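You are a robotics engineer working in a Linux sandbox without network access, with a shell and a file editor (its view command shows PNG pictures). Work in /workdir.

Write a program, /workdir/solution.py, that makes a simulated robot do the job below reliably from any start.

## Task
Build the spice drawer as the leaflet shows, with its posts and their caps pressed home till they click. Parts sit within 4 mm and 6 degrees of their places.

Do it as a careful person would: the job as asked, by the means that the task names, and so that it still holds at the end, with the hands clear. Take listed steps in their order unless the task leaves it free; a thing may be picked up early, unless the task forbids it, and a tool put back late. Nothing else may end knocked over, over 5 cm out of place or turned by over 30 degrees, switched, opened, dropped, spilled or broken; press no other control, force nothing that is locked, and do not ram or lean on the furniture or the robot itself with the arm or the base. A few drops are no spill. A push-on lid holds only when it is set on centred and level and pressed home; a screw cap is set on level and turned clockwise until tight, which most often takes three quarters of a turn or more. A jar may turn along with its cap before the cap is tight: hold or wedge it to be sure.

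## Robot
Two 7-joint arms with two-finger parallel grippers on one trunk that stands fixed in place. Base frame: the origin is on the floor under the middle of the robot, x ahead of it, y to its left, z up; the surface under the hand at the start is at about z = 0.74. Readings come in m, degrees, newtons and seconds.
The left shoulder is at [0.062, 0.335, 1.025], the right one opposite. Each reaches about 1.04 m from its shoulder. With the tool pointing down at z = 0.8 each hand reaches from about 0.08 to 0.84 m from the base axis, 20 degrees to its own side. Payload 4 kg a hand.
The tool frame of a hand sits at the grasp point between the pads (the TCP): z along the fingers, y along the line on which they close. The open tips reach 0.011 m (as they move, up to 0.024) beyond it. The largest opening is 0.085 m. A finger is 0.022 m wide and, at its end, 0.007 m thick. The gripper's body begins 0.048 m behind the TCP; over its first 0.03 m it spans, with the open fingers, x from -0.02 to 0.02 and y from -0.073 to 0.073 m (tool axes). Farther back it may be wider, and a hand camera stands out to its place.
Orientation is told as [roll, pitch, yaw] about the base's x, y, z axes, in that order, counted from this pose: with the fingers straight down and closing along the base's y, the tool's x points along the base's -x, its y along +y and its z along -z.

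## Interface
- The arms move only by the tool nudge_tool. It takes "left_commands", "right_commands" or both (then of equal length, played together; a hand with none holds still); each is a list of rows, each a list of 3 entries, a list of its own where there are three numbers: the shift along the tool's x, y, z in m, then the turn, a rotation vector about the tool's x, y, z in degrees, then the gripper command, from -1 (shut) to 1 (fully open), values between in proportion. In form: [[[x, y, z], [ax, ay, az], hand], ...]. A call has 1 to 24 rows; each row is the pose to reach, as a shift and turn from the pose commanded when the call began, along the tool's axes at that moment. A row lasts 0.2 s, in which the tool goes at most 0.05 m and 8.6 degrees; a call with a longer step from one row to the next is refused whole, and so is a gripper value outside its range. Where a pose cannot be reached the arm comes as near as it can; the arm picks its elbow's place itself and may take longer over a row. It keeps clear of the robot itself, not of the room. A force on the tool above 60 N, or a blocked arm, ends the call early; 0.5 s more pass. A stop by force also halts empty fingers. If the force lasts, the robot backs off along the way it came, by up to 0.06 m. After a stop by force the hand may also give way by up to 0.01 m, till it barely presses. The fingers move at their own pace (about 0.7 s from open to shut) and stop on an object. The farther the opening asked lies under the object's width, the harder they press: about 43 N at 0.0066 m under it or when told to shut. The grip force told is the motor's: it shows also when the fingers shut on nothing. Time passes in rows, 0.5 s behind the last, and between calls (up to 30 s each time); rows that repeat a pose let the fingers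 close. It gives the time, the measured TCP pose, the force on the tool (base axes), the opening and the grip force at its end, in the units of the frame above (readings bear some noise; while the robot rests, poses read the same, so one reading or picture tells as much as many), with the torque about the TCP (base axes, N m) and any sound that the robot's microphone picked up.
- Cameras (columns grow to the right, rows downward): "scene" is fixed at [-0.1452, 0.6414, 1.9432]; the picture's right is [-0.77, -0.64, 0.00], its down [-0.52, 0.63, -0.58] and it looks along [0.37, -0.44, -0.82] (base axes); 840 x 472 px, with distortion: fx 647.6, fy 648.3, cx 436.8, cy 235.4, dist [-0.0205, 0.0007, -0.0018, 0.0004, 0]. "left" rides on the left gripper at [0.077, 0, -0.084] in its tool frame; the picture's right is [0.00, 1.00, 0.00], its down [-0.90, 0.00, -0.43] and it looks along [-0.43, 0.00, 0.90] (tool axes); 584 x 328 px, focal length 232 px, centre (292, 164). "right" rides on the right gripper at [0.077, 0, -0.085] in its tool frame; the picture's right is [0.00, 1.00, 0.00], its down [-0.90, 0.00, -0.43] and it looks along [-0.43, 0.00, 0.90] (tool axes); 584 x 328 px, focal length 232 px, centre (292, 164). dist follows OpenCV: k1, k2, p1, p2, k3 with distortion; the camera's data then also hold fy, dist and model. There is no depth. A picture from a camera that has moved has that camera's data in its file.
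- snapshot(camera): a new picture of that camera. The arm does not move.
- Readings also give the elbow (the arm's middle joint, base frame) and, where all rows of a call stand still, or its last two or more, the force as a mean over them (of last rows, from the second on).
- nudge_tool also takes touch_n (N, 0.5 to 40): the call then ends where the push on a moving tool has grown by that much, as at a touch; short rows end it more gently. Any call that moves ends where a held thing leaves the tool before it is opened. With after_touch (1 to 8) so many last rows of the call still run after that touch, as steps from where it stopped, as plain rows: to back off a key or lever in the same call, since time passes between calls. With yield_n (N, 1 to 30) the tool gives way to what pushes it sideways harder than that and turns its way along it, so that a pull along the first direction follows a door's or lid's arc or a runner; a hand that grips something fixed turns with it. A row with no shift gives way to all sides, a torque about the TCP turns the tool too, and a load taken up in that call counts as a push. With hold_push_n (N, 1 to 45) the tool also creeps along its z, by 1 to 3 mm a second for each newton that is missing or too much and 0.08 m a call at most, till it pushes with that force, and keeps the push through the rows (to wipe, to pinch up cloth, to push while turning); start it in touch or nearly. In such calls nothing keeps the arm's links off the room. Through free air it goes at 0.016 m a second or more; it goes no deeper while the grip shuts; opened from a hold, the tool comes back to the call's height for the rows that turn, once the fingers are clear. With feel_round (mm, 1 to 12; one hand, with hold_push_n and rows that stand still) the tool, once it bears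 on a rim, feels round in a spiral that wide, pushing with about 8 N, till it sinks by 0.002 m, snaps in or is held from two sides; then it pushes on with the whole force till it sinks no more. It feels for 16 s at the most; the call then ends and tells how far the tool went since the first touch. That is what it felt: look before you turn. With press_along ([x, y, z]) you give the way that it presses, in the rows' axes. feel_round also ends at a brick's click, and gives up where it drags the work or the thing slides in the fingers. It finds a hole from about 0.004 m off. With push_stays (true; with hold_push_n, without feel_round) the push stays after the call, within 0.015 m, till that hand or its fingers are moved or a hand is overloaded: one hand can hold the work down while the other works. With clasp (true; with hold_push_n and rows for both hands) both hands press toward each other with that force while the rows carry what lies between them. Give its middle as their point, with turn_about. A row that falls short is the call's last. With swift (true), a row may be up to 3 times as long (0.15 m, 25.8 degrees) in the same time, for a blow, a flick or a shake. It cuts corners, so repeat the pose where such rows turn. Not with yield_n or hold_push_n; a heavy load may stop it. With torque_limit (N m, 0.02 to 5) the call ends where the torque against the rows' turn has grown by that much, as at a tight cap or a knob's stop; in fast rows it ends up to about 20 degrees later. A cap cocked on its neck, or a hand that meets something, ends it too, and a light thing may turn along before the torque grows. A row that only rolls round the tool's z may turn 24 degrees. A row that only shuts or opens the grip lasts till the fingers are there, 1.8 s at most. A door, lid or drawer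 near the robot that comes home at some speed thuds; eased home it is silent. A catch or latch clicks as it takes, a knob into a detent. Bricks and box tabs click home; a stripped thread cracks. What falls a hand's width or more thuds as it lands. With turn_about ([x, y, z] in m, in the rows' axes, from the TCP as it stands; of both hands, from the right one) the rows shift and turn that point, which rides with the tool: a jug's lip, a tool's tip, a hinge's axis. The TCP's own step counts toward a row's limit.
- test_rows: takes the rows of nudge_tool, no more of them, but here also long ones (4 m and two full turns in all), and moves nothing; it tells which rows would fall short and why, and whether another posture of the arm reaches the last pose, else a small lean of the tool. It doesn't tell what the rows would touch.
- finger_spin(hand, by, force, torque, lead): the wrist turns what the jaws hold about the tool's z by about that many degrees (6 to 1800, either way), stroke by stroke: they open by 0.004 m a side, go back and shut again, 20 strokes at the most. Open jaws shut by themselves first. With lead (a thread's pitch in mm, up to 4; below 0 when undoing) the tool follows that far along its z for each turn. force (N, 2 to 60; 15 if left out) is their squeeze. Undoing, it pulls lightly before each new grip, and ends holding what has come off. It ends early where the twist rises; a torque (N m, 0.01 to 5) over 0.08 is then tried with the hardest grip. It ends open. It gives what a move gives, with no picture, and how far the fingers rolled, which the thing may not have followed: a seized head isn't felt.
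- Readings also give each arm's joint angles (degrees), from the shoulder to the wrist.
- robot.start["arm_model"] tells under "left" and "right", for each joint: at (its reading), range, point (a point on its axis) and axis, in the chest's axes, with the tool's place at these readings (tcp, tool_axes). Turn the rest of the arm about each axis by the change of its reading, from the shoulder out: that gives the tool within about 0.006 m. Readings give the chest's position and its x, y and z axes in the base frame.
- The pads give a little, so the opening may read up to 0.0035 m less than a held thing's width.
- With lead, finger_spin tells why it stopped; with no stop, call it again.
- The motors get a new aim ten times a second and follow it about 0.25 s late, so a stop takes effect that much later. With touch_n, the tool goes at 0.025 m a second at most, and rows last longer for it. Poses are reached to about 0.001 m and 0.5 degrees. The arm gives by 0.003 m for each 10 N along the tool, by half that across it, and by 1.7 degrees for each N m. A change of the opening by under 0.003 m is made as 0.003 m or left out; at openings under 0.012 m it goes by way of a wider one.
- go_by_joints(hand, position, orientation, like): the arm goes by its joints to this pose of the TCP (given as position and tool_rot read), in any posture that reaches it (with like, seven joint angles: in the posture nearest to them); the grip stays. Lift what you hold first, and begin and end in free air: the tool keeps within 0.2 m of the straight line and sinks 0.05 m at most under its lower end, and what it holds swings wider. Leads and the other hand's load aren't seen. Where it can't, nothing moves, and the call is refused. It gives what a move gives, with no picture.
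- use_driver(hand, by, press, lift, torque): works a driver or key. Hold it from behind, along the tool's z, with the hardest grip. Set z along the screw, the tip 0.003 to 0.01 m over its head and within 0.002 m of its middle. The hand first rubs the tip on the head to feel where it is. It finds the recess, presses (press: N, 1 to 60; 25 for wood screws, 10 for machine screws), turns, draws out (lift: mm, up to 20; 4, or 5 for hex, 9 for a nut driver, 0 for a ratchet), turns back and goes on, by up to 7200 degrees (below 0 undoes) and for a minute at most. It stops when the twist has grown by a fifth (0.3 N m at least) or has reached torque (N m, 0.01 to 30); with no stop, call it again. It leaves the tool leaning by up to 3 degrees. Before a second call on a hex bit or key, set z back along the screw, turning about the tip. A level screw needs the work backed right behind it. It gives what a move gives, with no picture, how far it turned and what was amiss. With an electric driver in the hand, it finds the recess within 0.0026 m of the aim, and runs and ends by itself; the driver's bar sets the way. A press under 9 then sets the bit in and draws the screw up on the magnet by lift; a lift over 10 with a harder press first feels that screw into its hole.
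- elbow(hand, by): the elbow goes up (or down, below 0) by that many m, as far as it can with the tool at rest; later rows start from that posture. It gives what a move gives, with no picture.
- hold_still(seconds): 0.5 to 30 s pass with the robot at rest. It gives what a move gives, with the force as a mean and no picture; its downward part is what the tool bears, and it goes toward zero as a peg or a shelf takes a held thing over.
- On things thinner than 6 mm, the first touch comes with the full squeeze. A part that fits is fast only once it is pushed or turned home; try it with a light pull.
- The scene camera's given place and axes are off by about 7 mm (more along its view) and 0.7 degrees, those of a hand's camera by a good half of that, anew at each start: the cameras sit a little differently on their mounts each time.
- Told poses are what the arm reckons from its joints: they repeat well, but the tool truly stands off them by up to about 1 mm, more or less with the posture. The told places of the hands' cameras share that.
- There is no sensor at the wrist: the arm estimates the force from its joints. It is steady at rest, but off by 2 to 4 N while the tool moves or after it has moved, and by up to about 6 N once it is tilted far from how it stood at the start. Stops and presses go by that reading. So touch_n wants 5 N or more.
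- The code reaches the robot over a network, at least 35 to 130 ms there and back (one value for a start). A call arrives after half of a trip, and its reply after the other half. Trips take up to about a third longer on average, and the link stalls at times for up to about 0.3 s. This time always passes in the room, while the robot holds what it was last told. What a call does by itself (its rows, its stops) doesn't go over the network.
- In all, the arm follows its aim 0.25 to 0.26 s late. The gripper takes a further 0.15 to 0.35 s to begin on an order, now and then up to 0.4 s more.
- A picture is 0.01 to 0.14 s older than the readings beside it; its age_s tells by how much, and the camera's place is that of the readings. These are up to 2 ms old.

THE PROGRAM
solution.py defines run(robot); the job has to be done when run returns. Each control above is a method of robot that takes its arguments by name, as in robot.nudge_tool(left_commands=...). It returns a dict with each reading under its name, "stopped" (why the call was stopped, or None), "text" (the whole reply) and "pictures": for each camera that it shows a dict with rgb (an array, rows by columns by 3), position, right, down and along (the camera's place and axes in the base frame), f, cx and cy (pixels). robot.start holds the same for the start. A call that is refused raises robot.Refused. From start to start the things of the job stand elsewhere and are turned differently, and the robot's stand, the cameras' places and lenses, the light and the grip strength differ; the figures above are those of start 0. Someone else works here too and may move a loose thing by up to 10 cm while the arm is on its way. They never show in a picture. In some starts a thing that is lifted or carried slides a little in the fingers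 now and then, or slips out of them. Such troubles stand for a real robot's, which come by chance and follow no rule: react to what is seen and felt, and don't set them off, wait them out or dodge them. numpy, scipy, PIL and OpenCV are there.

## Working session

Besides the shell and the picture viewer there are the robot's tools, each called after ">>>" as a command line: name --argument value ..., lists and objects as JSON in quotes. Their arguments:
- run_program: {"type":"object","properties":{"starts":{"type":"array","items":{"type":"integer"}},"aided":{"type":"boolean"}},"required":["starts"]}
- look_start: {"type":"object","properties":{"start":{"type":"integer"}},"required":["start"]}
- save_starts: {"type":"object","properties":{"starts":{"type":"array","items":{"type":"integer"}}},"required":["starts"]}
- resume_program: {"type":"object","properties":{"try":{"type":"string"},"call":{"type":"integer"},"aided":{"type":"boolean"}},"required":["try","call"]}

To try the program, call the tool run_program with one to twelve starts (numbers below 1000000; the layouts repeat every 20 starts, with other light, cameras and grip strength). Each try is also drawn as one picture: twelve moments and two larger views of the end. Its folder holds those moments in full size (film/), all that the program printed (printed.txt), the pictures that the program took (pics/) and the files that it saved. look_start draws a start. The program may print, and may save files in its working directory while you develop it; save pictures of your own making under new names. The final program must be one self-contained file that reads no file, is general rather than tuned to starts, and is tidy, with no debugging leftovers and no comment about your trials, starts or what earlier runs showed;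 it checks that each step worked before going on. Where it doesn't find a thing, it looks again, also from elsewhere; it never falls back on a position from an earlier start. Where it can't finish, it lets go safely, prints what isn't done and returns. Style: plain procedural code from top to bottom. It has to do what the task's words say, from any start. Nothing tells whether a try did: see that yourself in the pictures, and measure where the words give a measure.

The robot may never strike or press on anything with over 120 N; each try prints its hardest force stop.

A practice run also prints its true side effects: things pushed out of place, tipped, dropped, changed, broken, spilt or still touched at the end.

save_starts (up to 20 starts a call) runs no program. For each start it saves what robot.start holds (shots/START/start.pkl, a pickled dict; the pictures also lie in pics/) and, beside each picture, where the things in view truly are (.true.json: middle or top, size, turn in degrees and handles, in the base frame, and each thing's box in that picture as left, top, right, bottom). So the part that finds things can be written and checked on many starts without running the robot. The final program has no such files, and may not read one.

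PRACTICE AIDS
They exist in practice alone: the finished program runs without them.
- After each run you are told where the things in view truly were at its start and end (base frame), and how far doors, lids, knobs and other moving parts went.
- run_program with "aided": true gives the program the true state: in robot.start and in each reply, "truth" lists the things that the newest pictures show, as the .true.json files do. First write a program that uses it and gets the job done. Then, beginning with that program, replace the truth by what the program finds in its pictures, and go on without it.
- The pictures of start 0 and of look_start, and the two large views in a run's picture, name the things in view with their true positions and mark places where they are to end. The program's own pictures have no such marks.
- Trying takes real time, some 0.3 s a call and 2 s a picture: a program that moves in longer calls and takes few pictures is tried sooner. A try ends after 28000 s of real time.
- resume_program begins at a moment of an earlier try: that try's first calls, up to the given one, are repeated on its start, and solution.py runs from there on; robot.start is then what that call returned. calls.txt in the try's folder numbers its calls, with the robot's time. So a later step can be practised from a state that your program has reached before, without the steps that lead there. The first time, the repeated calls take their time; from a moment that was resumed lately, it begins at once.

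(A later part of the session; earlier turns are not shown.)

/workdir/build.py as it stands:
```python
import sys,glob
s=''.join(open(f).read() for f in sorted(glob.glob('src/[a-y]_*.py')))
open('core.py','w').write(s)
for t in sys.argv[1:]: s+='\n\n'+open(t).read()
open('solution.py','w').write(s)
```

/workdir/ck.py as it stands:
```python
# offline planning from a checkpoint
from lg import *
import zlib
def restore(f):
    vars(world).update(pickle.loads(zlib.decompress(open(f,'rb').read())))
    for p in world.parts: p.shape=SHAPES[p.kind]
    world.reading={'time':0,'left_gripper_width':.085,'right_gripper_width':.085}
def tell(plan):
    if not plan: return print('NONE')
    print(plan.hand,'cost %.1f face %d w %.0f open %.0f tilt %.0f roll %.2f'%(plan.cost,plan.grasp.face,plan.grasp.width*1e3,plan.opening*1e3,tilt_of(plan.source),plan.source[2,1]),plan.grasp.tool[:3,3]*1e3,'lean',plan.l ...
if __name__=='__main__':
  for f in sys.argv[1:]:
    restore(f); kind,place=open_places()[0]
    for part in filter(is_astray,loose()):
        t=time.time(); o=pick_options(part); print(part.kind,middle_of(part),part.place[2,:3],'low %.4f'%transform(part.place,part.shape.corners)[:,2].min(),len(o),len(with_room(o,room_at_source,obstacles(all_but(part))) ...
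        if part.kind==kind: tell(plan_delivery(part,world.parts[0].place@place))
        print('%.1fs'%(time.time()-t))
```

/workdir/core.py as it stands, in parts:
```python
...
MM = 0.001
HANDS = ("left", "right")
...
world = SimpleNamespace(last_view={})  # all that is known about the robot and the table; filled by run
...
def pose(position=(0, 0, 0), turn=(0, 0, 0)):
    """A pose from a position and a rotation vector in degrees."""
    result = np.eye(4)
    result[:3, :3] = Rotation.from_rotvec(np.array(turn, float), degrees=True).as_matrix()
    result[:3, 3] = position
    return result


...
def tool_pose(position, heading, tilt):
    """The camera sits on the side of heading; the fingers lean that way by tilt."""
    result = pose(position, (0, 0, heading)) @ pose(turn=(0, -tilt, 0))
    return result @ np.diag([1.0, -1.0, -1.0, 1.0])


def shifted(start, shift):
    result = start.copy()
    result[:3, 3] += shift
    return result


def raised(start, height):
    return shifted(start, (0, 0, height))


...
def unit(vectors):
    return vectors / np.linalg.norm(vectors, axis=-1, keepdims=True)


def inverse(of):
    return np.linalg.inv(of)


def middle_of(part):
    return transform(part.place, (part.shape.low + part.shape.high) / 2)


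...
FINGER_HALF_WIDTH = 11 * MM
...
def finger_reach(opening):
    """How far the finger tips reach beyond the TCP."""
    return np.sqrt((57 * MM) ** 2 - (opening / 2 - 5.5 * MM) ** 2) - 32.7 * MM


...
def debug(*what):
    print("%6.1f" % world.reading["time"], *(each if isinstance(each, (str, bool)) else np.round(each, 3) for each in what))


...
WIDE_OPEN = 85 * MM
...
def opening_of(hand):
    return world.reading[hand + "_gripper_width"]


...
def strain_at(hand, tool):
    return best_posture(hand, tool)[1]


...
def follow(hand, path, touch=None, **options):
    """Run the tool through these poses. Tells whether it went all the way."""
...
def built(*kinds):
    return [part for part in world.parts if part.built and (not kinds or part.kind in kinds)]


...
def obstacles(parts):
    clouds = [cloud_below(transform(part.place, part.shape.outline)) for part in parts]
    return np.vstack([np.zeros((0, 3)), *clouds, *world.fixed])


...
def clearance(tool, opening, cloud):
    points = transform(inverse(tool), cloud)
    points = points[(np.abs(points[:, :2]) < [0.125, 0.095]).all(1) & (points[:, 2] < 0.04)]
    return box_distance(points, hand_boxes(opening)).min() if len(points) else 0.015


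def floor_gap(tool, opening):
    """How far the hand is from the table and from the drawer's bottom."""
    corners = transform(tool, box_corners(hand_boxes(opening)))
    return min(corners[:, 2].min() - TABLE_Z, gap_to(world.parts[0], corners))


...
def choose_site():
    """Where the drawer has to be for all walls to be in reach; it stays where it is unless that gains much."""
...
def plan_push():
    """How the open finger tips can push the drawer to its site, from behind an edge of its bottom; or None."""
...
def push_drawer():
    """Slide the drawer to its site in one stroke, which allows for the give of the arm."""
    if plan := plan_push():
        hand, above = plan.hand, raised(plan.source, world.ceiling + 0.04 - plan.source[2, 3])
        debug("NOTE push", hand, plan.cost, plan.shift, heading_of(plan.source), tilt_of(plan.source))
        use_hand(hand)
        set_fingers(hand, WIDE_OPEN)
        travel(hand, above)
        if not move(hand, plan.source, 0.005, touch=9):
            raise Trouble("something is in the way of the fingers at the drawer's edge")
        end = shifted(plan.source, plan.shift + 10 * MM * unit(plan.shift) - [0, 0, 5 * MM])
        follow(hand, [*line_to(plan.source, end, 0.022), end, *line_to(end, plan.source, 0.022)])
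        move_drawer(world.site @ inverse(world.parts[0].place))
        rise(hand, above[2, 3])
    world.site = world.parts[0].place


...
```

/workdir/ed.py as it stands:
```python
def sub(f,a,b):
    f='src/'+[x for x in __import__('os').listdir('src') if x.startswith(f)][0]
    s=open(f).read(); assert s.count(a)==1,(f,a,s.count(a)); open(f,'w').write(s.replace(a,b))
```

```bash
cd /workdir && for s in 358 378 398; do echo == $s; grep -E "0\.022|0\.002|out |NOTE|!!" runs/055_start$s/debug.txt | cut -c1-200 | tail -19; done; grep -B3 -A2 -E "60 N|force" runs/055_start378/replies.txt | grep -v "as was asked" | tail -8 | cut -c1-330
```

```text
== 358
 150.1 long divider 0.848 860 [0.67 0.33 0.74] 0.022
 196.8 NOTE gone 0.614 0.048
 240.2 NOTE found short rail [0.88 0.09 0.75] [-0.   -0.15  0.99] 84.26
 273.6 NOTE found short rail [0.88 0.09 0.75] [-0.   -0.08  1.  ] 84.23
 348.9 NOTE right [-30.    -0.01  -0.  ] -179.975 -25.0
 358.0 NOTE left [30.    0.01  0.  ] -179.975 -15.0
 394.3   out [670.   0. 751.] -91.0
 396.0 0.022 0 [685.   0. 751.] -90.0 0 False
 409.1 0.022 4 [685.  -3. 751.] -90.0 0 False
 422.5 0.022 8 [685.  -8. 751.] -90.0 0 False
 435.9 0.022 12 [685. -13. 751.] -90.0 0 False
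 447.6   out [669. -18. 751.] -90.0
 449.2 0.022 16 [685. -19. 751.] -90.0 0 False
 462.7 0.022 20 [685. -25. 751.] -90.0 0 False
 476.0 0.022 24 [685. -30. 751.] -90.0 0 False
 476.0 NOTE EVENT 0.022 24
== 378
 222.7 NOTE left [-30.   0.   0.] 179.992 -25.0
 232.2 NOTE right [30. -0. -0.] 179.992 -15.0
 269.1   out [669.   1. 751.] -90.0
 270.9 0.022 0 [685.   1. 751.] -90.0 0 False
 284.2 0.022 4 [686.   6. 751.] -90.0 0 False
 297.6 0.022 8 [686.  10. 751.] -90.0 0 False
 310.8 0.022 12 [686.  16. 751.] -90.0 0 False
   !! 159 317.1 stopped in row 4 (right hand): the force on the tool passed its limit at 60 N (the readings are from after the stop); the commanded pose is now the measured one []
 322.1   out [670.  20. 751.] -90.0
 323.8 0.022 16 [685.  20. 751.] -90.0 0 False
 337.1 0.022 20 [686.  27. 751.] -90.0 0 False
 337.1 NOTE EVENT 0.022 20
== 398
 222.6 NOTE left [-30.     0.01  -0.  ] 179.979 -25.0
 231.3 NOTE right [30.   -0.01  0.  ] 179.979 -15.0
 267.7   out [671.   1. 751.] -89.0
 269.4 0.022 0 [686.   0. 751.] -90.0 0 False
 282.9 0.022 4 [686.   5. 751.] -90.0 0 False
 296.1 0.022 8 [686.   8. 751.] -90.0 0 False
 310.8 0.022 12 [686.  13. 751.] -90.0 0 False
 322.5   out [670.  19. 751.] -90.0
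 324.2 0.022 16 [685.  20. 751.] -90.0 0 False
 337.3 0.022 20 [686.  26. 751.] -90.0 0 False
 337.3 NOTE EVENT 0.022 20
107 220.7 nudge left [0.485, 0.1625, 0.7749] [-0.2, -1.5, 0.7] [0.08, -0.15, 0.22] 0.0301 0.1 [-16  48 -32 109  -2  24  86] 
--
156 312.7 nudge left [0.8073, 0.001, 0.7611] [-0.7, 0.2, 0.0] [-0.19, -0.17, -0.08] 0.0851 0.0 [ 21  75 -27  35  45  53 134] 
157 314.3 nudge right [0.5399, 0.001, 0.76] [1.5, 0.7, 0.1] [0.12, 0.22, -0.16] 0.0851 0.0 [ 26  51 -22  90  48  37 102] 
158 315.9 nudge left [0.806, -0.0, 0.7599] [-2.4, -1.8, 0.1] [0.11, -0.32, 0.07] 0.0851 0.1 [ 21  75 -26  35  45  53 134] 
159 317.1 nudge right [0.5605, 0.0029, 0.7583] [0.1, 0.3, 1.0] [0.07, 0.14, -0.14] 0.0851 0.1 [ 24  54 -24  85  46  40 107] stopped in row 4 (right hand): the force on the tool passed its limit at 60 N (the readings are from after the stop); the commanded pose is now the measured one
160 318.8 nudge left [0.8069, 0.0006, 0.7612] [-0.7, -1.0, 1.1] [-0.09, -0.2, 0.0] 0.0851 0.0 [ 21  75 -26  35  45  53 134] 
161 320.4 nudge right [0.5397, 0.0006, 0.7591] [0.6, 0.6, 1.1] [0.08, -0.07, -0.07] 0.0851 0.1 [ 26  51 -22  90  48  37 102] 
```

```bash
cd /workdir
python3 - <<'E'
from ed import sub
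sub('f_','''plan.shift + 10 * MM * unit(plan.shift)''','''plan.shift + 8 * MM * unit(plan.shift)''')
sub('f_','''0.022), end, *line_to''','''0.022), end, end, *line_to''')
E
cat > inj2.py <<'E'
# practice harness: lets go of parts above and in their guides
_look=look_at_hold; INJ=SimpleNamespace(rng=None)
def look_at_hold(plan,near,guided=False):
    _look(plan,near,guided)
    if INJ.rng is None:
        s=world.robot.start; INJ.rng=np.random.default_rng(int(abs(s['left_position'][0]*1e4+s['right_position'][1]*1e6))+SEED)
        INJ.when={int(n):int(INJ.rng.integers(0,3 if 4<n<17 else 2)) for n in INJ.rng.choice(20,NDROP,replace=False)+1}
    n=len(built())
    if n in INJ.when:
        INJ.when[n]-=1
        if INJ.when[n]<0:
            del INJ.when[n]; h=plan.hand
            world.robot.nudge_tool(**{h+'_commands':[[[0,0,0],[0,0,0],min(1,2*(opening_of(h)+0.005)/WIDE_OPEN-1)]]})
            world.robot.nudge_tool(**{h+'_commands':[[[0,0,-0.04],[0,0,0],min(1,2*(opening_of(h)+0.005)/WIDE_OPEN-1)]]})
            world.aim[h]=world.aim[h]@pose((0,0,-0.04))
            debug('NOTE INJECT',plan.part.kind,(plan.part.place[2,3]-near[2,3])*1e3,middle_of(plan.part))
            follow(h,[world.aim[h]])
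SEED=2; NDROP=5
E
python3 build.py dbg.py inj2.py; cat ev.sh
```

```text
for d in "$@"; do echo "== $d $(cat $d/printed.txt)"; grep -E "TROUBLE|NOTE|park|HANDOVER|taken|Error|dragged|!!" $d/debug.txt | grep -v "left the tool\|thud" | sed -E 's/ +/ /g; s/ heading.*HANDOVER/ HANDOVER/; s/NOTE //' | cut -c1-${W:-130}; done
```

>>> run_program --starts '[385,386,378,382,390,374]' --aided true

```text
start 385: the program ran to its end; ended at 1797 s after 961 calls; force stops 0; side effects: none; picture: runs/056_start385/film.png
truly, at the start (base frame, m): drawer bottom middle [0.659, 0.016, 0.751], turned 2.0 degrees; drawer front middle [0.615, 0.168, 0.777], turned 0.0 degrees; drawer back middle [0.615, 0.228, 0.777], turned -180.0 degrees; drawer side middle [0.695, -0.265, 0.777], turned 0.0 degrees; long rail middle [0.615, 0.335, 0.747], turned 0.0 degrees; short rail middle [0.451, 0.202, 0.747], turned -94.0 degrees; drawer side middle [0.695, -0.31, 0.777], turned 0.0 degrees; long rail middle [0.655, 0.472, 0.747], turned 1.0 degrees; short rail middle [0.439, -0.182, 0.747], turned -83.0 degrees; short divider middle [0.695, -0.355, 0.773], turned 0.0 degrees; short divider middle [0.695, -0.4, 0.773], turned 0.0 degrees; short divider middle [0.695, -0.445, 0.773], turned 0.0 degrees; long divider middle [0.615, 0.28, 0.773], turned 0.0 degrees; corner post middle [0.555, -0.27, 0.796], turned -90.0 degrees; corner post middle [0.555, -0.33, 0.796], turned -90.0 degrees; corner post middle [0.555, -0.39, 0.796], turned -90.0 degrees
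truly, at the end (base frame, m): drawer bottom middle [0.659, 0.016, 0.751], turned 2.0 degrees; drawer front middle [0.656, 0.109, 0.792], turned -178.0 degrees; drawer back middle [0.661, -0.068, 0.792], turned 2.0 degrees; drawer side middle [0.523, 0.012, 0.792], turned -88.0 degrees; drawer side middle [0.858, -0.224, 0.773], turned 0.0 degrees; long rail middle [0.655, 0.472, 0.747], turned 1.0 degrees; short rail middle [0.439, -0.182, 0.747], turned -83.0 degrees; short divider middle [0.695, -0.355, 0.773], turned 0.0 degrees; short divider middle [0.695, -0.4, 0.773], turned 0.0 degrees; short divider middle [0.695, -0.445, 0.773], turned 0.0 degrees; long divider middle [0.615, 0.28, 0.773], turned 0.0 degrees; corner post middle [0.792, 0.106, 0.799], turned 92.0 degrees; corner post middle [0.526, -0.074, 0.799], turned -88.0 degrees; corner post middle [0.798, -0.065, 0.799], turned -178.0 degrees; corner post middle [0.521, 0.098, 0.799], turned -88.0 degrees; post cap middle [0.663, -0.551, 0.747], turned 169.0 degrees
FAILED RuntimeError('no side can be brought to its place') 8

start 386: the program ran to its end; ended at 1930 s after 1210 calls; force stops 0; side effects: none; picture: runs/056_start386/film.png
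truly, at the start (base frame, m): drawer bottom middle [0.679, 0.062, 0.751], turned 77.0 degrees; drawer front middle [0.615, 0.268, 0.777], turned 0.0 degrees; drawer back middle [0.615, 0.328, 0.777], turned -180.0 degrees; drawer side middle [0.69, -0.14, 0.773], turned 3.0 degrees; long rail middle [0.631, 0.435, 0.747], turned 1.0 degrees; short rail middle [0.449, 0.14, 0.747], turned 83.0 degrees; drawer side middle [0.695, -0.21, 0.777], turned 0.0 degrees; long rail middle [0.537, 0.594, 0.747], turned -54.0 degrees; short rail middle [0.474, -0.053, 0.747], turned -89.0 degrees; short divider middle [0.695, -0.255, 0.773], turned 0.0 degrees; short divider middle [0.695, -0.3, 0.773], turned 0.0 degrees; short divider middle [0.787, -0.368, 0.769], turned 21.0 degrees; long divider middle [0.615, 0.38, 0.773], turned 0.0 degrees; corner post middle [0.555, -0.17, 0.796], turned -90.0 degrees; corner post middle [0.555, -0.23, 0.796], turned -90.0 degrees; corner post middle [0.555, -0.29, 0.796], turned -90.0 degrees
truly, at the end (base frame, m): drawer bottom middle [0.641, 0.071, 0.751], turned 77.0 degrees; drawer front middle [0.55, 0.093, 0.792], turned -103.0 degrees; drawer back middle [0.723, 0.053, 0.792], turned 77.0 degrees; drawer side middle [0.61, -0.061, 0.792], turned -13.0 degrees; long rail middle [0.558, 0.091, 0.832], turned 77.0 degrees; short rail middle [0.672, 0.204, 0.832], turned 167.0 degrees; drawer side middle [0.671, 0.203, 0.792], turned -13.0 degrees; long rail middle [0.725, 0.052, 0.832], turned -103.0 degrees; short rail middle [0.611, -0.061, 0.832], turned -13.0 degrees; short divider middle [0.641, 0.072, 0.788], turned -13.0 degrees; short divider middle [0.626, 0.008, 0.788], turned -13.0 degrees; short divider middle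 [0.656, 0.135, 0.788], turned -13.0 degrees; long divider middle [0.642, 0.072, 0.788], turned 77.0 degrees; corner post middle [0.755, 0.184, 0.799], turned -13.0 degrees; corner post middle [0.694, -0.081, 0.799], turned -103.0 degrees; corner post middle [0.588, 0.223, 0.799], turned -103.0 degrees
DONE 21

start 378: the program ran to its end; ended at 2576 s after 1497 calls; force stops 0; side effects: none; picture: runs/056_start378/film.png
truly, at the start (base frame, m): drawer bottom middle [0.685, 0.0, 0.751], turned -90.0 degrees; drawer front middle [0.665, 0.218, 0.777], turned 0.0 degrees; drawer back middle [0.665, 0.278, 0.777], turned -180.0 degrees; drawer side middle [0.745, -0.215, 0.777], turned 0.0 degrees; long rail middle [0.599, 0.382, 0.747], turned -176.0 degrees; short rail middle [0.818, 0.066, 0.747], turned 86.0 degrees; drawer side middle [0.745, -0.26, 0.777], turned 0.0 degrees; long rail middle [0.663, 0.542, 0.747], turned 129.0 degrees; short rail middle [0.48, -0.212, 0.747], turned 85.0 degrees; short divider middle [0.745, -0.305, 0.773], turned 0.0 degrees; short divider middle [0.745, -0.35, 0.773], turned 0.0 degrees; short divider middle [0.744, -0.394, 0.773], turned 0.0 degrees; long divider middle [0.665, 0.33, 0.773], turned 0.0 degrees; corner post middle [0.605, -0.22, 0.796], turned -90.0 degrees; corner post middle [0.605, -0.28, 0.796], turned -90.0 degrees; corner post middle [0.605, -0.34, 0.796], turned -90.0 degrees
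truly, at the end (base frame, m): drawer bottom middle [0.659, 0.029, 0.751], turned -107.0 degrees; drawer front middle [0.569, 0.057, 0.792], turned -107.0 degrees; drawer back middle [0.739, 0.004, 0.792], turned 73.0 degrees; drawer side middle [0.699, 0.159, 0.792], turned -17.0 degrees; long rail middle [0.741, 0.003, 0.832], turned -107.0 degrees; short rail middle [0.699, 0.158, 0.832], turned 163.0 degrees; drawer side middle [0.619, -0.101, 0.792], turned -17.0 degrees; long rail middle [0.577, 0.055, 0.832], turned 73.0 degrees; short rail middle [0.619, -0.101, 0.832], turned 163.0 degrees; short divider middle [0.659, 0.029, 0.788], turned -18.0 degrees; short divider middle [0.678, 0.091, 0.788], turned -17.0 degrees; short divider middle [0.64, -0.033, 0.788], turned -18.0 degrees; long divider middle [0.659, 0.029, 0.788], turned 73.0 degrees; corner post middle [0.701, -0.127, 0.799], turned 163.0 degrees; corner post middle [0.781, 0.133, 0.799], turned -107.0 degrees; corner post middle [0.537, -0.076, 0.799], turned -106.0 degrees
DONE 21

start 382: the program ran to its end; ended at 2166 s after 1301 calls; force stops 0; side effects: none; picture: runs/056_start382/film.png
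truly, at the start (base frame, m): drawer bottom middle [0.585, -0.046, 0.751], turned -86.0 degrees; drawer front middle [0.565, 0.168, 0.777], turned 0.0 degrees; drawer back middle [0.565, 0.228, 0.777], turned -180.0 degrees; drawer side middle [0.645, -0.265, 0.777], turned 0.0 degrees; long rail middle [0.633, 0.327, 0.747], turned -6.0 degrees; short rail middle [0.408, 0.08, 0.747], turned -92.0 degrees; drawer side middle [0.645, -0.31, 0.777], turned 0.0 degrees; long rail middle [0.619, 0.498, 0.747], turned -23.0 degrees; short rail middle [0.393, -0.188, 0.747], turned -102.0 degrees; short divider middle [0.645, -0.355, 0.773], turned 0.0 degrees; short divider middle [0.645, -0.4, 0.773], turned 0.0 degrees; short divider middle [0.645, -0.445, 0.773], turned 0.0 degrees; long divider middle [0.565, 0.28, 0.773], turned 0.0 degrees; corner post middle [0.505, -0.27, 0.796], turned -90.0 degrees; corner post middle [0.505, -0.33, 0.796], turned -90.0 degrees; corner post middle [0.505, -0.39, 0.796], turned -90.0 degrees
truly, at the end (base frame, m): drawer bottom middle [0.585, -0.046, 0.751], turned -86.0 degrees; drawer front middle [0.491, -0.052, 0.792], turned -86.0 degrees; drawer side middle [0.595, -0.182, 0.792], turned 4.0 degrees; long rail middle [0.5, -0.052, 0.832], turned -86.0 degrees; short rail middle [0.577, 0.089, 0.832], turned -176.0 degrees; drawer side middle [0.576, 0.09, 0.792], turned 4.0 degrees; short divider middle [0.585, -0.046, 0.788], turned 4.0 degrees; short divider middle [0.581, 0.019, 0.788], turned 4.0 degrees; short divider middle [0.589, -0.111, 0.788], turned -176.0 degrees; long divider middle [0.585, -0.046, 0.788], turned -86.0 degrees; corner post middle [0.662, 0.095, 0.799], turned -86.0 degrees; corner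 post middle [0.508, -0.187, 0.799], turned -86.0 degrees; corner post middle [0.491, 0.084, 0.799], turned -86.0 degrees; post cap middle [0.662, 0.095, 0.848], turned 4.0 degrees; post cap middle [0.508, -0.187, 0.848], turned -176.0 degrees; post cap middle [0.491, 0.084, 0.848], turned -176.0 degrees
DONE 21

start 390: the program ran to its end; ended at 1972 s after 1209 calls; force stops 0; side effects: none; picture: runs/056_start390/film.png
truly, at the start (base frame, m): drawer bottom middle [0.535, 0.0, 0.751], turned -90.0 degrees; drawer front middle [0.515, 0.218, 0.777], turned 0.0 degrees; drawer back middle [0.515, 0.278, 0.777], turned -180.0 degrees; drawer side middle [0.595, -0.215, 0.777], turned 0.0 degrees; long rail middle [0.5, 0.375, 0.747], turned -2.0 degrees; short rail middle [0.335, 0.134, 0.747], turned 87.0 degrees; drawer side middle [0.595, -0.26, 0.777], turned 0.0 degrees; long rail middle [0.509, 0.529, 0.747], turned -136.0 degrees; short rail middle [0.352, -0.107, 0.747], turned 92.0 degrees; short divider middle [0.6, -0.305, 0.773], turned -1.0 degrees; short divider middle [0.595, -0.35, 0.773], turned 0.0 degrees; short divider middle [0.595, -0.395, 0.773], turned 0.0 degrees; long divider middle [0.515, 0.33, 0.773], turned 0.0 degrees; corner post middle [0.455, -0.22, 0.796], turned -90.0 degrees; corner post middle [0.455, -0.28, 0.796], turned -90.0 degrees; corner post middle [0.455, -0.34, 0.796], turned -90.0 degrees
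truly, at the end (base frame, m): drawer bottom middle [0.535, 0.0, 0.751], turned -90.0 degrees; drawer front middle [0.442, 0.0, 0.792], turned -90.0 degrees; drawer back middle [0.618, 0.001, 0.792], turned 90.0 degrees; drawer side middle [0.535, -0.136, 0.792], turned 0.0 degrees; long rail middle [0.45, 0.001, 0.832], turned -90.0 degrees; short rail middle [0.535, 0.136, 0.832], turned 0.0 degrees; drawer side middle [0.535, 0.137, 0.792], turned 0.0 degrees; long rail middle [0.621, 0.0, 0.832], turned -90.0 degrees; short rail middle [0.536, -0.135, 0.832], turned -180.0 degrees; short divider middle [0.535, -0.065, 0.788], turned 0.0 degrees; short divider middle [0.535, 0.0, 0.788], turned 0.0 degrees; short divider middle [0.535, 0.065, 0.788], turned 0.0 degrees; long divider middle [0.535, 0.001, 0.788], turned -90.0 degrees; corner post middle [0.621, 0.136, 0.799], turned -90.0 degrees; corner post middle [0.449, 0.136, 0.799], turned -90.0 degrees; corner post middle [0.621, -0.136, 0.799], turned -90.0 degrees
DONE 21

start 374: the program ran to its end; ended at 3072 s after 1678 calls; force stops 0; side effects: none; picture: runs/056_start374/film.png
truly, at the start (base frame, m): drawer bottom middle [0.537, -0.003, 0.751], turned 16.0 degrees; drawer front middle [0.515, 0.218, 0.777], turned 0.0 degrees; drawer back middle [0.515, 0.278, 0.777], turned -180.0 degrees; drawer side middle [0.58, -0.188, 0.773], turned -4.0 degrees; long rail middle [0.472, 0.383, 0.747], turned 12.0 degrees; short rail middle [0.335, 0.07, 0.747], turned -91.0 degrees; drawer side middle [0.595, -0.26, 0.777], turned 0.0 degrees; long rail middle [0.618, 0.498, 0.747], turned 176.0 degrees; short rail middle [0.332, -0.185, 0.747], turned 95.0 degrees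; short divider middle [0.595, -0.305, 0.773], turned 0.0 degrees; short divider middle [0.595, -0.35, 0.773], turned 0.0 degrees; short divider middle [0.595, -0.395, 0.773], turned 0.0 degrees; long divider middle [0.515, 0.33, 0.773], turned 0.0 degrees; corner post middle [0.455, -0.22, 0.796], turned -90.0 degrees; corner post middle [0.455, -0.28, 0.796], turned -90.0 degrees; corner post middle [0.455, -0.34, 0.796], turned -90.0 degrees
truly, at the end (base frame, m): drawer bottom middle [0.537, -0.003, 0.751], turned 16.0 degrees; drawer front middle [0.512, 0.087, 0.792], turned -164.0 degrees; drawer back middle [0.56, -0.084, 0.792], turned 16.0 degrees; drawer side middle [0.668, 0.034, 0.792], turned -74.0 degrees; long rail middle [0.514, 0.08, 0.832], turned 16.0 degrees; short rail middle [0.407, -0.041, 0.832], turned -74.0 degrees; drawer side middle [0.407, -0.041, 0.792], turned -74.0 degrees; long rail middle [0.56, -0.085, 0.832], turned -164.0 degrees; short rail middle [0.668, 0.034, 0.832], turned 106.0 degrees; short divider middle [0.6, 0.014, 0.788], turned -74.0 degrees; short divider middle [0.537, -0.004, 0.788], turned -74.0 degrees; short divider middle [0.475, -0.021, 0.788], turned -74.0 degrees; long divider middle [0.537, -0.003, 0.788], turned 16.0 degrees; corner post middle [0.692, -0.048, 0.799], turned -74.0 degrees; corner post middle [0.644, 0.117, 0.799], turned 16.0 degrees; corner post middle [0.383, 0.043, 0.799], turned -74.0 degrees
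DONE 21
```

```bash
cd /workdir; W=140 sh ev.sh runs/056_*
```

```text
== runs/056_start374 DONE 21
 262.5 TROUBLE Trouble( the post has slipped out [ 0.58 -0.02 0.92]
 303.7 found post [0.56 0.03 0.77] [-1. 0.02 -0.01] -152.813
 303.7 BUILD post right 5.275 [ 0.57 -0.01] to [0.64 0.12] HANDOVER
 364.3 TROUBLE Trouble( the post has slipped out [ 0.55 -0. 0.94]
 612.1 found post [ 0.71 -0.17 0.75] [ 0.02 1. -0.01] 41.877
 612.1 gone 0.139 0.115
 612.1 found side [ 0.58 -0.18 0.76] [ 0. -0.9 0.43] 179.961
 666.4 found post [ 0.71 -0.17 0.75] [-0.03 1. 0. ] 41.491
 727.2 found side [ 0.58 -0.18 0.76] [-0. -0.9 0.43] 179.963
 727.2 park side right 11.297 [ 0.58 -0.15] [ 0.5 -0.52] 135.0
 779.2 TROUBLE Trouble( the fingers have missed the side [ 0.58 -0.17 0.79]
 814.4 found side [ 0.58 -0.2 0.77] [-0. -1. 0.01] 178.988
 814.4 park side left 20.243 [ 0.58 -0.17] [0.82 0.4 ] 180.0
 897.5 BUILD post right 5.28 [ 0.68 -0.14] to [0.64 0.12] HANDOVER
 932.2 TROUBLE Trouble( the post has slipped out [ 0.71 -0.17 0.86]
 969.2 found post [ 0.67 -0.18 0.76] [0.15 0.99 0. ] 73.478
1030.0 found side [0.82 0.36 0.74] [-0. -1. 0.03] 179.811
1030.0 BUILD post right 5.734 [ 0.63 -0.17] to [0.65 0.12] HANDOVER
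1078.6 TROUBLE Trouble( something is in the way of the post [ 0.64 -0.18 0.79]
1126.0 BUILD post right 6.771 [ 0.63 -0.17] to [0.65 0.12] HANDOVER
1199.5 taken 24.1 [ 2.4 1.4 -1.4] [-2.2 0.8 -0.6]
1239.2 INJECT post 123.112 [0.65 0.12 0.92]
1242.8 TROUBLE Trouble( the post has slipped out [0.64 0.13 0.96]
1291.8 found post [0.68 0.17 0.75] [-1. -0.02 0. ] -111.143
1344.4 found post [0.68 0.17 0.75] [-1. 0.01 0.01] 17.439
1344.4 BUILD post left 5.301 [0.65 0.19] to [0.64 0.12] HANDOVER
1411.3 taken 24.1 [-0.3 1. 0.2] [ 2. 0.2 -0.8]
1805.7 BUILD side left 5.634 [0.82 0.4 ] to [0.67 0.04] HANDOVER
1873.6 taken 5.9 [ 0. -1.4 1. ] [ 0.1 0.3 -0.1]
1963.7 TROUBLE Trouble( the side has slipped out [ 0.59 -0.26 0.85]
2005.8 found side [ 0.59 -0.26 0.78] [0.01 0. 1. ] 0.02
2252.9 INJECT short divider 74.632 [ 0.47 -0.02 0.86]
2256.6 TROUBLE Trouble( the short divider has slipped out [ 0.47 -0.01 0.9 ]
2309.6 found short divider [ 0.47 -0.02 0.79] [0. 0. 1.] -74.418
2444.9 gone 0.682 0.031
2444.9 TROUBLE Trouble( the long rail is not where it was [0.47 0.38 0.75]
2469.6 found long rail [0.42 0.41 0.75] [-0. 0.02 1. ] 12.007
2561.7 INJECT short rail 43.648 [0.67 0.04 0.88]
2567.2 TROUBLE Trouble( the short rail has slipped out [0.67 0.04 0.92]
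2620.7 found short rail [0.67 0.04 0.83] [0. 0. 1.] -74.084
2673.5 INJECT short rail 35.394 [ 0.41 -0.04 0.87]
2677.4 TROUBLE Trouble( the short rail has slipped out [ 0.41 -0.04 0.91]
2716.1 found short rail [ 0.41 -0.04 0.83] [0. 0. 1.] -74.219
2863.1 INJECT cap 29.467 [ 0.43 -0.12 0.88]
2866.8 TROUBLE Trouble( the cap has slipped out [ 0.43 -0.12 0.92]
2902.5 found cap [ 0.43 -0.12 0.85] [-0.28 0.09 0.96] 105.809
== runs/056_start378 DONE 21
 151.0 park short rail left 6.75 [0.82 0.07] [0.48 0.12] -90.0
 333.1 TROUBLE Trouble( the post has slipped out [ 0.61 -0.28 0.86]
 375.3 found post [ 0.55 -0.23 0.75] [-1. 0.07 -0.01] 166.677
 375.3 gone 0.312 0.263
 375.3 found cap [ 0.52 -0.18 0.75] [-0.01 -0. 1. ] 102.754
 426.9 found post [ 0.55 -0.23 0.75] [-1. 0.02 0.01] 146.549
 426.9 BUILD post right 5.82 [ 0.54 -0.27] to [0.77 0.14] HANDOVER
 521.2 taken 24.5 [-1.4 0.2 1.3] [ 1.1 0.2 -0.9]
 640.0 INJECT post 123.506 [ 0.6 -0.14 0.92]
 643.9 TROUBLE Trouble( the post has slipped out [ 0.6 -0.13 0.96]
 703.9 found post [ 0.6 -0.14 0.8 ] [0. 0. 1.] -88.847
 730.9 TROUBLE Trouble( the post has slipped out [0.61 0.13 0.96]
 778.3 found post [ 0.54 -0.07 0.8 ] [-0. -0. 1.] -105.973
 778.3 park front left 1.461 [0.66 0.23] [0.56 0.52] -45.0
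 825.8 park back left 10.394 [0.67 0.28] [0.72 0.56] 135.0
 866.9 park cap right 3.922 [ 0.52 -0. ] [0.48 0.28] 0.0
1111.4 BUILD back left 8.565 [0.72 0.56] to [0.74 0. ] HANDOVER
1161.1 taken 5.9 [ 0.5 -1.1 1.2] [-1.2 -1.3 -0.1]
1190.9 INJECT back 110.94 [0.74 0. 0.9 ]
1194.5 TROUBLE Trouble( the back has slipped out [ 0.73 -0.01 0.94]
1239.6 found back [0.74 0. 0.79] [-0. -0. 1.] 72.887
1486.0 INJECT short divider 75.629 [ 0.64 -0.03 0.86]
1490.1 TROUBLE Trouble( the short divider has slipped out [ 0.63 -0.03 0.9 ]
1544.4 found short divider [ 0.64 -0.03 0.83] [-0.14 0.02 0.99] -17.559
1649.3 TROUBLE Trouble( the long divider has slipped out [0.67 0.33 0.91]
1695.0 found long divider [0.66 0.33 0.78] [0.09 0.01 1. ] -3.662
1928.8 INJECT long rail 19.9 [0.58 0.05 0.85]
1932.6 TROUBLE Trouble( the long rail has slipped out [0.58 0.05 0.89]
1985.6 found long rail [0.58 0.06 0.83] [0. 0. 1.] -107.209
2194.0 INJECT cap 29.38 [ 0.7 -0.13 0.88]
2199.6 TROUBLE Trouble( the cap has slipped out [ 0.7 -0.12 0.92]
2252.5 found cap [ 0.7 -0.13 0.85] [0. 0. 1.] -107.034
2332.5 gone 0.655 0.022
2332.5 TROUBLE Trouble( the cap is not where it was [0.48 0.28 0.75]
2360.7 found cap [0.48 0.2 0.75] [0.01 0. 1. ] 175.679
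== runs/056_start382 DONE 21
 459.3 INJECT post 122.407 [0.49 0.08 0.92]
 463.0 TROUBLE Trouble( the post has slipped out [0.49 0.08 0.96]
 543.6 found post [0.41 0.17 0.76] [-0.62 -0.78 -0.01] 40.491
 582.4 found post [0.41 0.17 0.76] [-0.62 -0.78 0. ] 40.816
 857.4 INJECT back 84.617 [ 0.67 -0.04 0.88]
 861.0 TROUBLE Trouble( the back has slipped out [ 0.67 -0.03 0.92]
 900.7 found back [ 0.67 -0.04 0.79] [0. 0. 1.] 93.799
 939.5 INJECT side 84.86 [ 0.59 -0.18 0.88]
 943.4 TROUBLE Trouble( the side has slipped out [ 0.59 -0.18 0.92]
 991.4 found side [ 0.59 -0.18 0.79] [0. 0. 1.] 3.97
1078.4 INJECT short divider 110.389 [ 0.59 -0.11 0.9 ]
1082.2 TROUBLE Trouble( the short divider has slipped out [ 0.58 -0.11 0.94]
1132.2 found short divider [ 0.59 -0.08 0.79] [ 0.01 -0.93 -0.36] 3.639
1132.2 BUILD short divider left 5.935 [ 0.59 -0.1 ] to [ 0.59 -0.11] HANDOVER
1187.7 TROUBLE Trouble( the fingers have missed the short divider [ 0.63 -0.08 0.82]
1235.0 found short divider [ 0.59 -0.08 0.78] [-0. -0.82 -0.57] 3.767
1235.0 BUILD short divider right 8.541 [ 0.59 -0.1 ] to [ 0.59 -0.11] HANDOVER
1331.5 taken 4.8 [ 2.1 1.2 -2.2] [ 1.7 0.5 -1.8]
1780.7 gone 0.599 0.0
1780.7 TROUBLE Trouble( the cap is not where it was [ 0.39 -0.49 0.75]
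1803.2 found cap [ 0.42 -0.56 0.75] [ 0.03 -0.01 1. ] -4.356
1854.7 INJECT cap 19.496 [ 0.68 -0.18 0.87]
1858.5 TROUBLE Trouble( the cap has slipped out [ 0.67 -0.18 0.91]
1900.8 found cap [ 0.68 -0.18 0.85] [0. 0. 1.] -86.853
== runs/056_start385 FAILED RuntimeError('no side can be brought to its place') 8
 303.7 INJECT post 123.27 [0.79 0.11 0.92]
 309.1 TROUBLE Trouble( the post has slipped out [0.78 0.11 0.96]
 358.1 found post [0.77 0.08 0.77] [ 0.01 -1. -0. ] 145.99
 515.7 INJECT post 20.779 [ 0.53 -0.07 0.82]
 520.4 TROUBLE Trouble( the post has slipped out [ 0.53 -0.08 0.86]
 569.5 found post [ 0.53 -0.07 0.8 ] [-0. 0. 1.] -177.259
 770.0 INJECT front 85.631 [0.66 0.11 0.88]
 773.9 TROUBLE Trouble( the front has slipped out [0.66 0.11 0.92]
 823.2 found front [0.66 0.11 0.84] [0.09 0. 1. ] -178.238
 823.2 gone 0.635 0.246
 823.2 found front [0.66 0.11 0.84] [0.09 0. 1. ] -178.238
 857.0 gone 0.281 0.281
 857.0 TROUBLE Trouble( the front is not where it was [0.66 0.11 0.84]
 895.1 found front [0.66 0.11 0.79] [0. 0. 1.] -178.23
1083.9 TROUBLE Trouble( no side can be brought to its place [0.66 0.02 0.76]
1137.7 park side right 1.937 [ 0.7 -0.31] [ 0.86 -0.22] 0.0
1197.2 TROUBLE Trouble( no side can be brought to its place [0.66 0.02 0.76]
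1243.9 park side right 1.776 [ 0.86 -0.22] [ 0.86 -0.22] 0.0
1294.3 TROUBLE Trouble( no side can be brought to its place [0.66 0.02 0.76]
1342.1 park side right 1.776 [ 0.86 -0.22] [ 0.86 -0.22] 0.0
1394.2 TROUBLE Trouble( no side can be brought to its place [0.66 0.02 0.76]
1441.0 park side right 1.776 [ 0.86 -0.22] [ 0.86 -0.22] 0.0
1491.2 TROUBLE Trouble( no side can be brought to its place [0.66 0.02 0.76]
1538.5 park side right 1.776 [ 0.86 -0.22] [ 0.86 -0.22] 0.0
1589.9 TROUBLE Trouble( no side can be brought to its place [0.66 0.02 0.76]
1636.4 park side right 1.776 [ 0.86 -0.22] [ 0.86 -0.22] 0.0
1688.3 TROUBLE Trouble( no side can be brought to its place [0.66 0.02 0.76]
1734.9 park side right 1.776 [ 0.86 -0.22] [ 0.86 -0.22] 0.0
1786.9 TROUBLE Trouble( no side can be brought to its place [0.66 0.02 0.76]
 if reason: raise RuntimeError(reason)
RuntimeError: no side can be brought to its place
== runs/056_start386 DONE 21
 146.6 push left 2.101 [-0.05 0.01 -0. ] -13.058 20.0
 385.3 INJECT post 20.293 [0.59 0.22 0.82]
 390.8 TROUBLE Trouble( the post has slipped out [0.58 0.21 0.85]
 429.8 found post [0.59 0.22 0.8 ] [0. 0. 1.] -103.495
 541.4 INJECT post 20.85 [ 0.53 -0.04 0.82]
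 545.5 TROUBLE Trouble( the post has slipped out [ 0.52 -0.04 0.86]
 596.7 found post [ 0.53 -0.04 0.8 ] [ 0. -0. 1.] -101.524
 707.4 INJECT front 85.203 [0.55 0.09 0.88]
 711.1 TROUBLE Trouble( the front has slipped out [0.55 0.1 0.92]
 751.7 found front [0.55 0.09 0.79] [ 0. -0. 1.] -102.846
1013.5 INJECT short divider 74.751 [0.66 0.13 0.86]
1018.7 TROUBLE Trouble( the short divider has slipped out [0.64 0.14 0.9 ]
1070.9 found short divider [0.66 0.13 0.79] [ 0. -0. 1.] -12.998
1170.4 INJECT short divider 59.213 [0.63 0.01 0.85]
1174.2 TROUBLE Trouble( the short divider has slipped out [0.62 0.01 0.89]
1226.6 found short divider [0.63 0.01 0.79] [ 0. -0. 1.] -13.069
1443.6 gone 0.637 0.0
1443.6 TROUBLE Trouble( the short rail is not where it was [0.45 0.14 0.75]
1473.3 found short rail [0.43 0.23 0.75] [0. 0.03 1. ] 83.973
== runs/056_start390 DONE 21
 477.5 INJECT post 122.646 [ 0.45 -0.14 0.92]
 481.3 TROUBLE Trouble( the post has slipped out [ 0.45 -0.13 0.96]
 522.8 found post [ 0.45 -0.14 0.8 ] [0. 0. 1.] -90.464
1079.0 INJECT long divider 110.447 [0.54 0. 0.9 ]
1083.4 TROUBLE Trouble( the long divider has slipped out [0.54 0. 0.94]
1128.5 found long divider [0.54 0. 0.79] [0. 0. 1.] -89.903
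1211.0 gone 0.762 0.125
1211.0 TROUBLE Trouble( the long rail is not where it was [0.5 0.38 0.75]
1242.2 found long rail [0.57 0.4 0.75] [0. 0.01 1. ] 178.722
1424.7 INJECT short rail 44.986 [ 0.54 -0.14 0.88]
1429.1 TROUBLE Trouble( the short rail has slipped out [ 0.53 -0.14 0.92]
1472.8 found short rail [ 0.54 -0.14 0.85] [0.17 0.09 0.98] -179.304
1646.2 INJECT cap 39.893 [ 0.62 -0.14 0.89]
1650.3 TROUBLE Trouble( the cap has slipped out [ 0.62 -0.14 0.93]
1701.6 found cap [ 0.62 -0.14 0.85] [ 0. -0. 1.] -90.939
1791.6 INJECT cap 30.985 [0.45 0.14 0.88]
1795.9 TROUBLE Trouble( the cap has slipped out [0.45 0.14 0.92]
1835.2 found cap [0.45 0.14 0.85] [ 0. -0. 1.] -89.345
```

```bash
cd /workdir && grep -E "site|push|bottom" runs/056_start385/debug.txt | cut -c1-150 | head; awk '$2>636 && $2<735' runs/056_start378/replies.txt | grep -v go_by | cut -c1-170 | head -24; grep -E "seat|found" runs/056_start378/debug.txt | head -8
```

```text
  13.2 bottom 0.994 [0.66 0.02 0.76] 2.464
  87.7 bottom 0.971 [0.66 0.01 0.76] 2.464
 152.8   site 0.0 [0.83 1.   4.95 0.31]
 152.8   site 0.015 [0.82 0.99 2.78 0.31]
 152.8 site [0. 0. 0.] -178.137
310 641.7 nudge right [0.5993, -0.1348, 0.9633] [-0.8, 0.2, -0.1] [0.1, -0.26, 0.05] 0.029 0.2 [   9   44  -27   61   23   81 -124]  heard: thud
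311 642.5 nudge right [0.5989, -0.1317, 1.003] [-0.4, 1.3, -1.3] [0.07, -0.2, 0.1] 0.029 0.0 [  10   42  -27   55   22   88 -123] 
312 643.9 nudge right [0.5988, -0.1315, 1.003] [-0.5, 1.3, -1.0] [0.07, -0.22, 0.11] 0.0 27.5 [  10   42  -27   55   22   88 -123] 
313 644.7 nudge left [0.3598, -0.0739, 0.9095] [-0.2, -1.0, -0.2] [0.05, -0.13, 0.01] 0.0403 0.0 [ 33  30 -42 110  63  44 -23] 
317 655.8 nudge right [0.5989, -0.1316, 1.0029] [0.5, 1.5, 0.2] [0.04, -0.17, 0.03] 0.0101 0.0 [  10   42  -27   55   22   88 -123] 
323 673.1 nudge right [0.3302, -0.4999, 1.08] [0.7, 1.7, -0.7] [-0.01, 0.08, -0.05] 0.0847 0.0 [-99  27 -98  97  27  87 108] 
342 709.6 nudge right [0.5383, -0.1989, 0.9326] [-1.7, -1.3, 0.3] [0.32, -0.06, -0.07] 0.0399 0.0 [-34  32 -39 109 -29  31 120] 
347 718.9 nudge right [0.5993, -0.1376, 0.887] [0.4, -0.1, 0.6] [0.27, 0.12, 0.12] 0.0399 0.0 [ -3  44 -28  77   6  57  71] 
349 720.1 nudge right [0.5993, -0.1376, 0.8875] [0.3, -0.1, 0.5] [0.28, 0.12, 0.11] 0.0399 0.0 [ -3  44 -28  77   6  57  71] 
350 722.7 nudge right [0.5992, -0.1373, 0.8502] [-0.4, 1.2, 1.5] [0.18, 0.05, 0.03] 0.0399 0.1 [ -3  47 -27  79   6  52  71] 
351 723.9 nudge right [0.599, -0.1373, 0.8421] [0.7, 0.6, 0.8] [0.27, 0.06, 0.08] 0.0399 0.1 [ -3  48 -27  80   7  51  71] 
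352 725.3 nudge right [0.5987, -0.1373, 0.8419] [-0.1, 1.0, 0.1] [0.26, -0.08, 0.02] 0.0241 36.6 [ -3  48 -27  80   7  51  71] 
353 727.5 nudge right [0.5984, -0.1374, 0.9642] [-1.0, 0.2, -8.6] [-0.13, 0.47, 0.03] 0.0241 36.9 [ -3  40 -29  69   4  69  70]  heard: snap
356 733.4 nudge right [0.607, 0.1257, 1.0042] [0.7, 0.8, 0.0] [0.12, 0.15, 0.06] 0.0381 0.0 [ 29  56 -23  27   7  87  47]  heard: thud
 375.3   seat post 0.195 82
 375.3   seat post 0.1 1672
 375.3   seat post 0.0 0
 375.3 NOTE found post [ 0.55 -0.23  0.75] [-1.    0.07 -0.01] 166.677
 375.3   seat cap 0.274 117
 375.3   seat cap 0.0 0
 375.3   seat cap 0.122 345
 375.3   seat cap 0.0 0
```

```bash
cd /workdir && cat > t80.py <<'E'
from ck import *
import core
f=sorted(glob.glob('runs/056_start385/ck_*.pkl'))[0]; restore(f); print(f)
world.site=choose_site()
bottom, cloud = world.parts[0], obstacles(world.parts[1:])
print(plan_push())
offset = (inverse(bottom.place) @ world.site)[:3, 3]; axis = np.abs(offset).argmax()
way = np.sign(offset[axis]) * bottom.place[:3, axis]
edge = bottom.place[:3, 3] - way * bottom.shape.high[axis]
shift, heading = way * (abs(offset[axis]) + 8 * MM), np.degrees(np.arctan2(way[1], way[0]))
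for hand, lean, flip in product(HANDS, np.radians(range(20, 46, 5)), (0, 1)):
    behind = 8 * MM + FINGER_HALF_WIDTH * np.cos(lean) + 13 * MM * max(np.tan(lean), 0)
    tips = edge - behind * way + [0, 0, FINGER_HALF_WIDTH * abs(np.sin(lean)) - 13 * MM]
    start = tool_pose(tips, heading + 180 * flip, np.degrees(lean) * (2 * flip - 1)) @ pose((0, 0, -finger_reach(WIDE_OPEN)))
    print(hand,round(np.degrees(lean)),flip,np.round([strain_at(hand, tool) for tool in (raised(start, 0.14), start, shifted(start, shift))],2),'%.1f'%(floor_gap(start,WIDE_OPEN)*1e3),[round(clearance(t,WIDE_OPEN,cloud)*1e3,1) for t in (start,shifted(start,shift))])
for d in sorted(glob.glob('runs/0*_start*')):
    if int(d.split('start')[1])%20==5 and glob.glob(d+'/ck_*'):
        restore(sorted(glob.glob(d+'/ck_*'))[0]); L=world.fixed[-1]; foot=L[L[:,2]<L[:,2].min()+1e-4]; print(d,foot[0],foot[-1],len(L))
E
python3 t80.py
```

```text
runs/056_start385/ck_0088.pkl
   0.0   site 0.0 [0.83 1.   4.95 0.31]
   0.0   site 0.015 [0.82 0.99 2.78 0.31]
namespace(hand='right', source=array([[-0.03,  1.  ,  0.  ,  0.66],
       [ 1.  ,  0.03,  0.  , -0.1 ],
       [ 0.  ,  0.  , -1.  ,  0.76],
       [ 0.  ,  0.  ,  0.  ,  1.  ]]), shift=array([-0.  ,  0.01,  0.  ]), cost=np.float64(0.006944444444444444))
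left 20 0 [0.01 0.01 0.01] 6.0 [15.0, 15.0]
left 20 1 [0.01 0.01 0.01] 6.0 [15.0, 15.0]
left 25 0 [0.01 0.01 0.01] 6.0 [15.0, 15.0]
left 25 1 [0.01 0.01 0.01] 6.0 [15.0, 15.0]
left 30 0 [0.01 0.01 0.01] 6.0 [15.0, 15.0]
left 30 1 [0.01 0.01 0.01] 6.0 [15.0, 15.0]
left 35 0 [0.01 0.01 0.01] 5.6 [15.0, 15.0]
left 35 1 [0.01 0.01 0.01] 6.0 [15.0, 15.0]
left 40 0 [0.01 0.01 0.01] -5.9 [15.0, 15.0]
left 40 1 [0.01 0.01 0.01] 6.0 [15.0, 15.0]
left 45 0 [0.01 0.01 0.01] 1.5 [15.0, 15.0]
left 45 1 [0.01 0.01 0.01] 6.0 [15.0, 15.0]
right 20 0 [0.06 0.01 0.01] 6.0 [15.0, 15.0]
right 20 1 [0.06 0.01 0.01] 6.0 [15.0, 15.0]
right 25 0 [0.22 0.01 0.01] 6.0 [15.0, 15.0]
right 25 1 [0.22 0.01 0.01] 6.0 [15.0, 15.0]
right 30 0 [0.66 0.01 0.01] 6.0 [15.0, 15.0]
right 30 1 [0.66 0.01 0.01] 6.0 [15.0, 15.0]
right 35 0 [ inf 0.19 0.39] 5.6 [15.0, 15.0]
right 35 1 [ inf 0.19 0.39] 6.0 [15.0, 15.0]
right 40 0 [inf inf inf] -5.9 [15.0, 15.0]
right 40 1 [inf inf inf] 6.0 [15.0, 15.0]
right 45 0 [inf inf inf] 1.5 [15.0, 15.0]
right 45 1 [inf inf inf] 6.0 [15.0, 15.0]
runs/014_start65 [ 0.86 -0.1   0.75] [0.9  0.25 0.75] 810
runs/018_start85 [ 0.86 -0.1   0.75] [0.9  0.25 0.75] 810
runs/022_start205 [ 0.86 -0.1   0.75] [0.89 0.25 0.75] 810
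runs/026_start105 [ 0.86 -0.1   0.75] [0.9  0.25 0.75] 810
runs/028_start125 [ 0.86 -0.1   0.75] [0.9  0.25 0.75] 810
runs/039_start345 [ 0.86 -0.1   0.75] [0.9  0.25 0.75] 810
runs/056_start385 [ 0.86 -0.1   0.75] [0.9  0.25 0.75] 810
```

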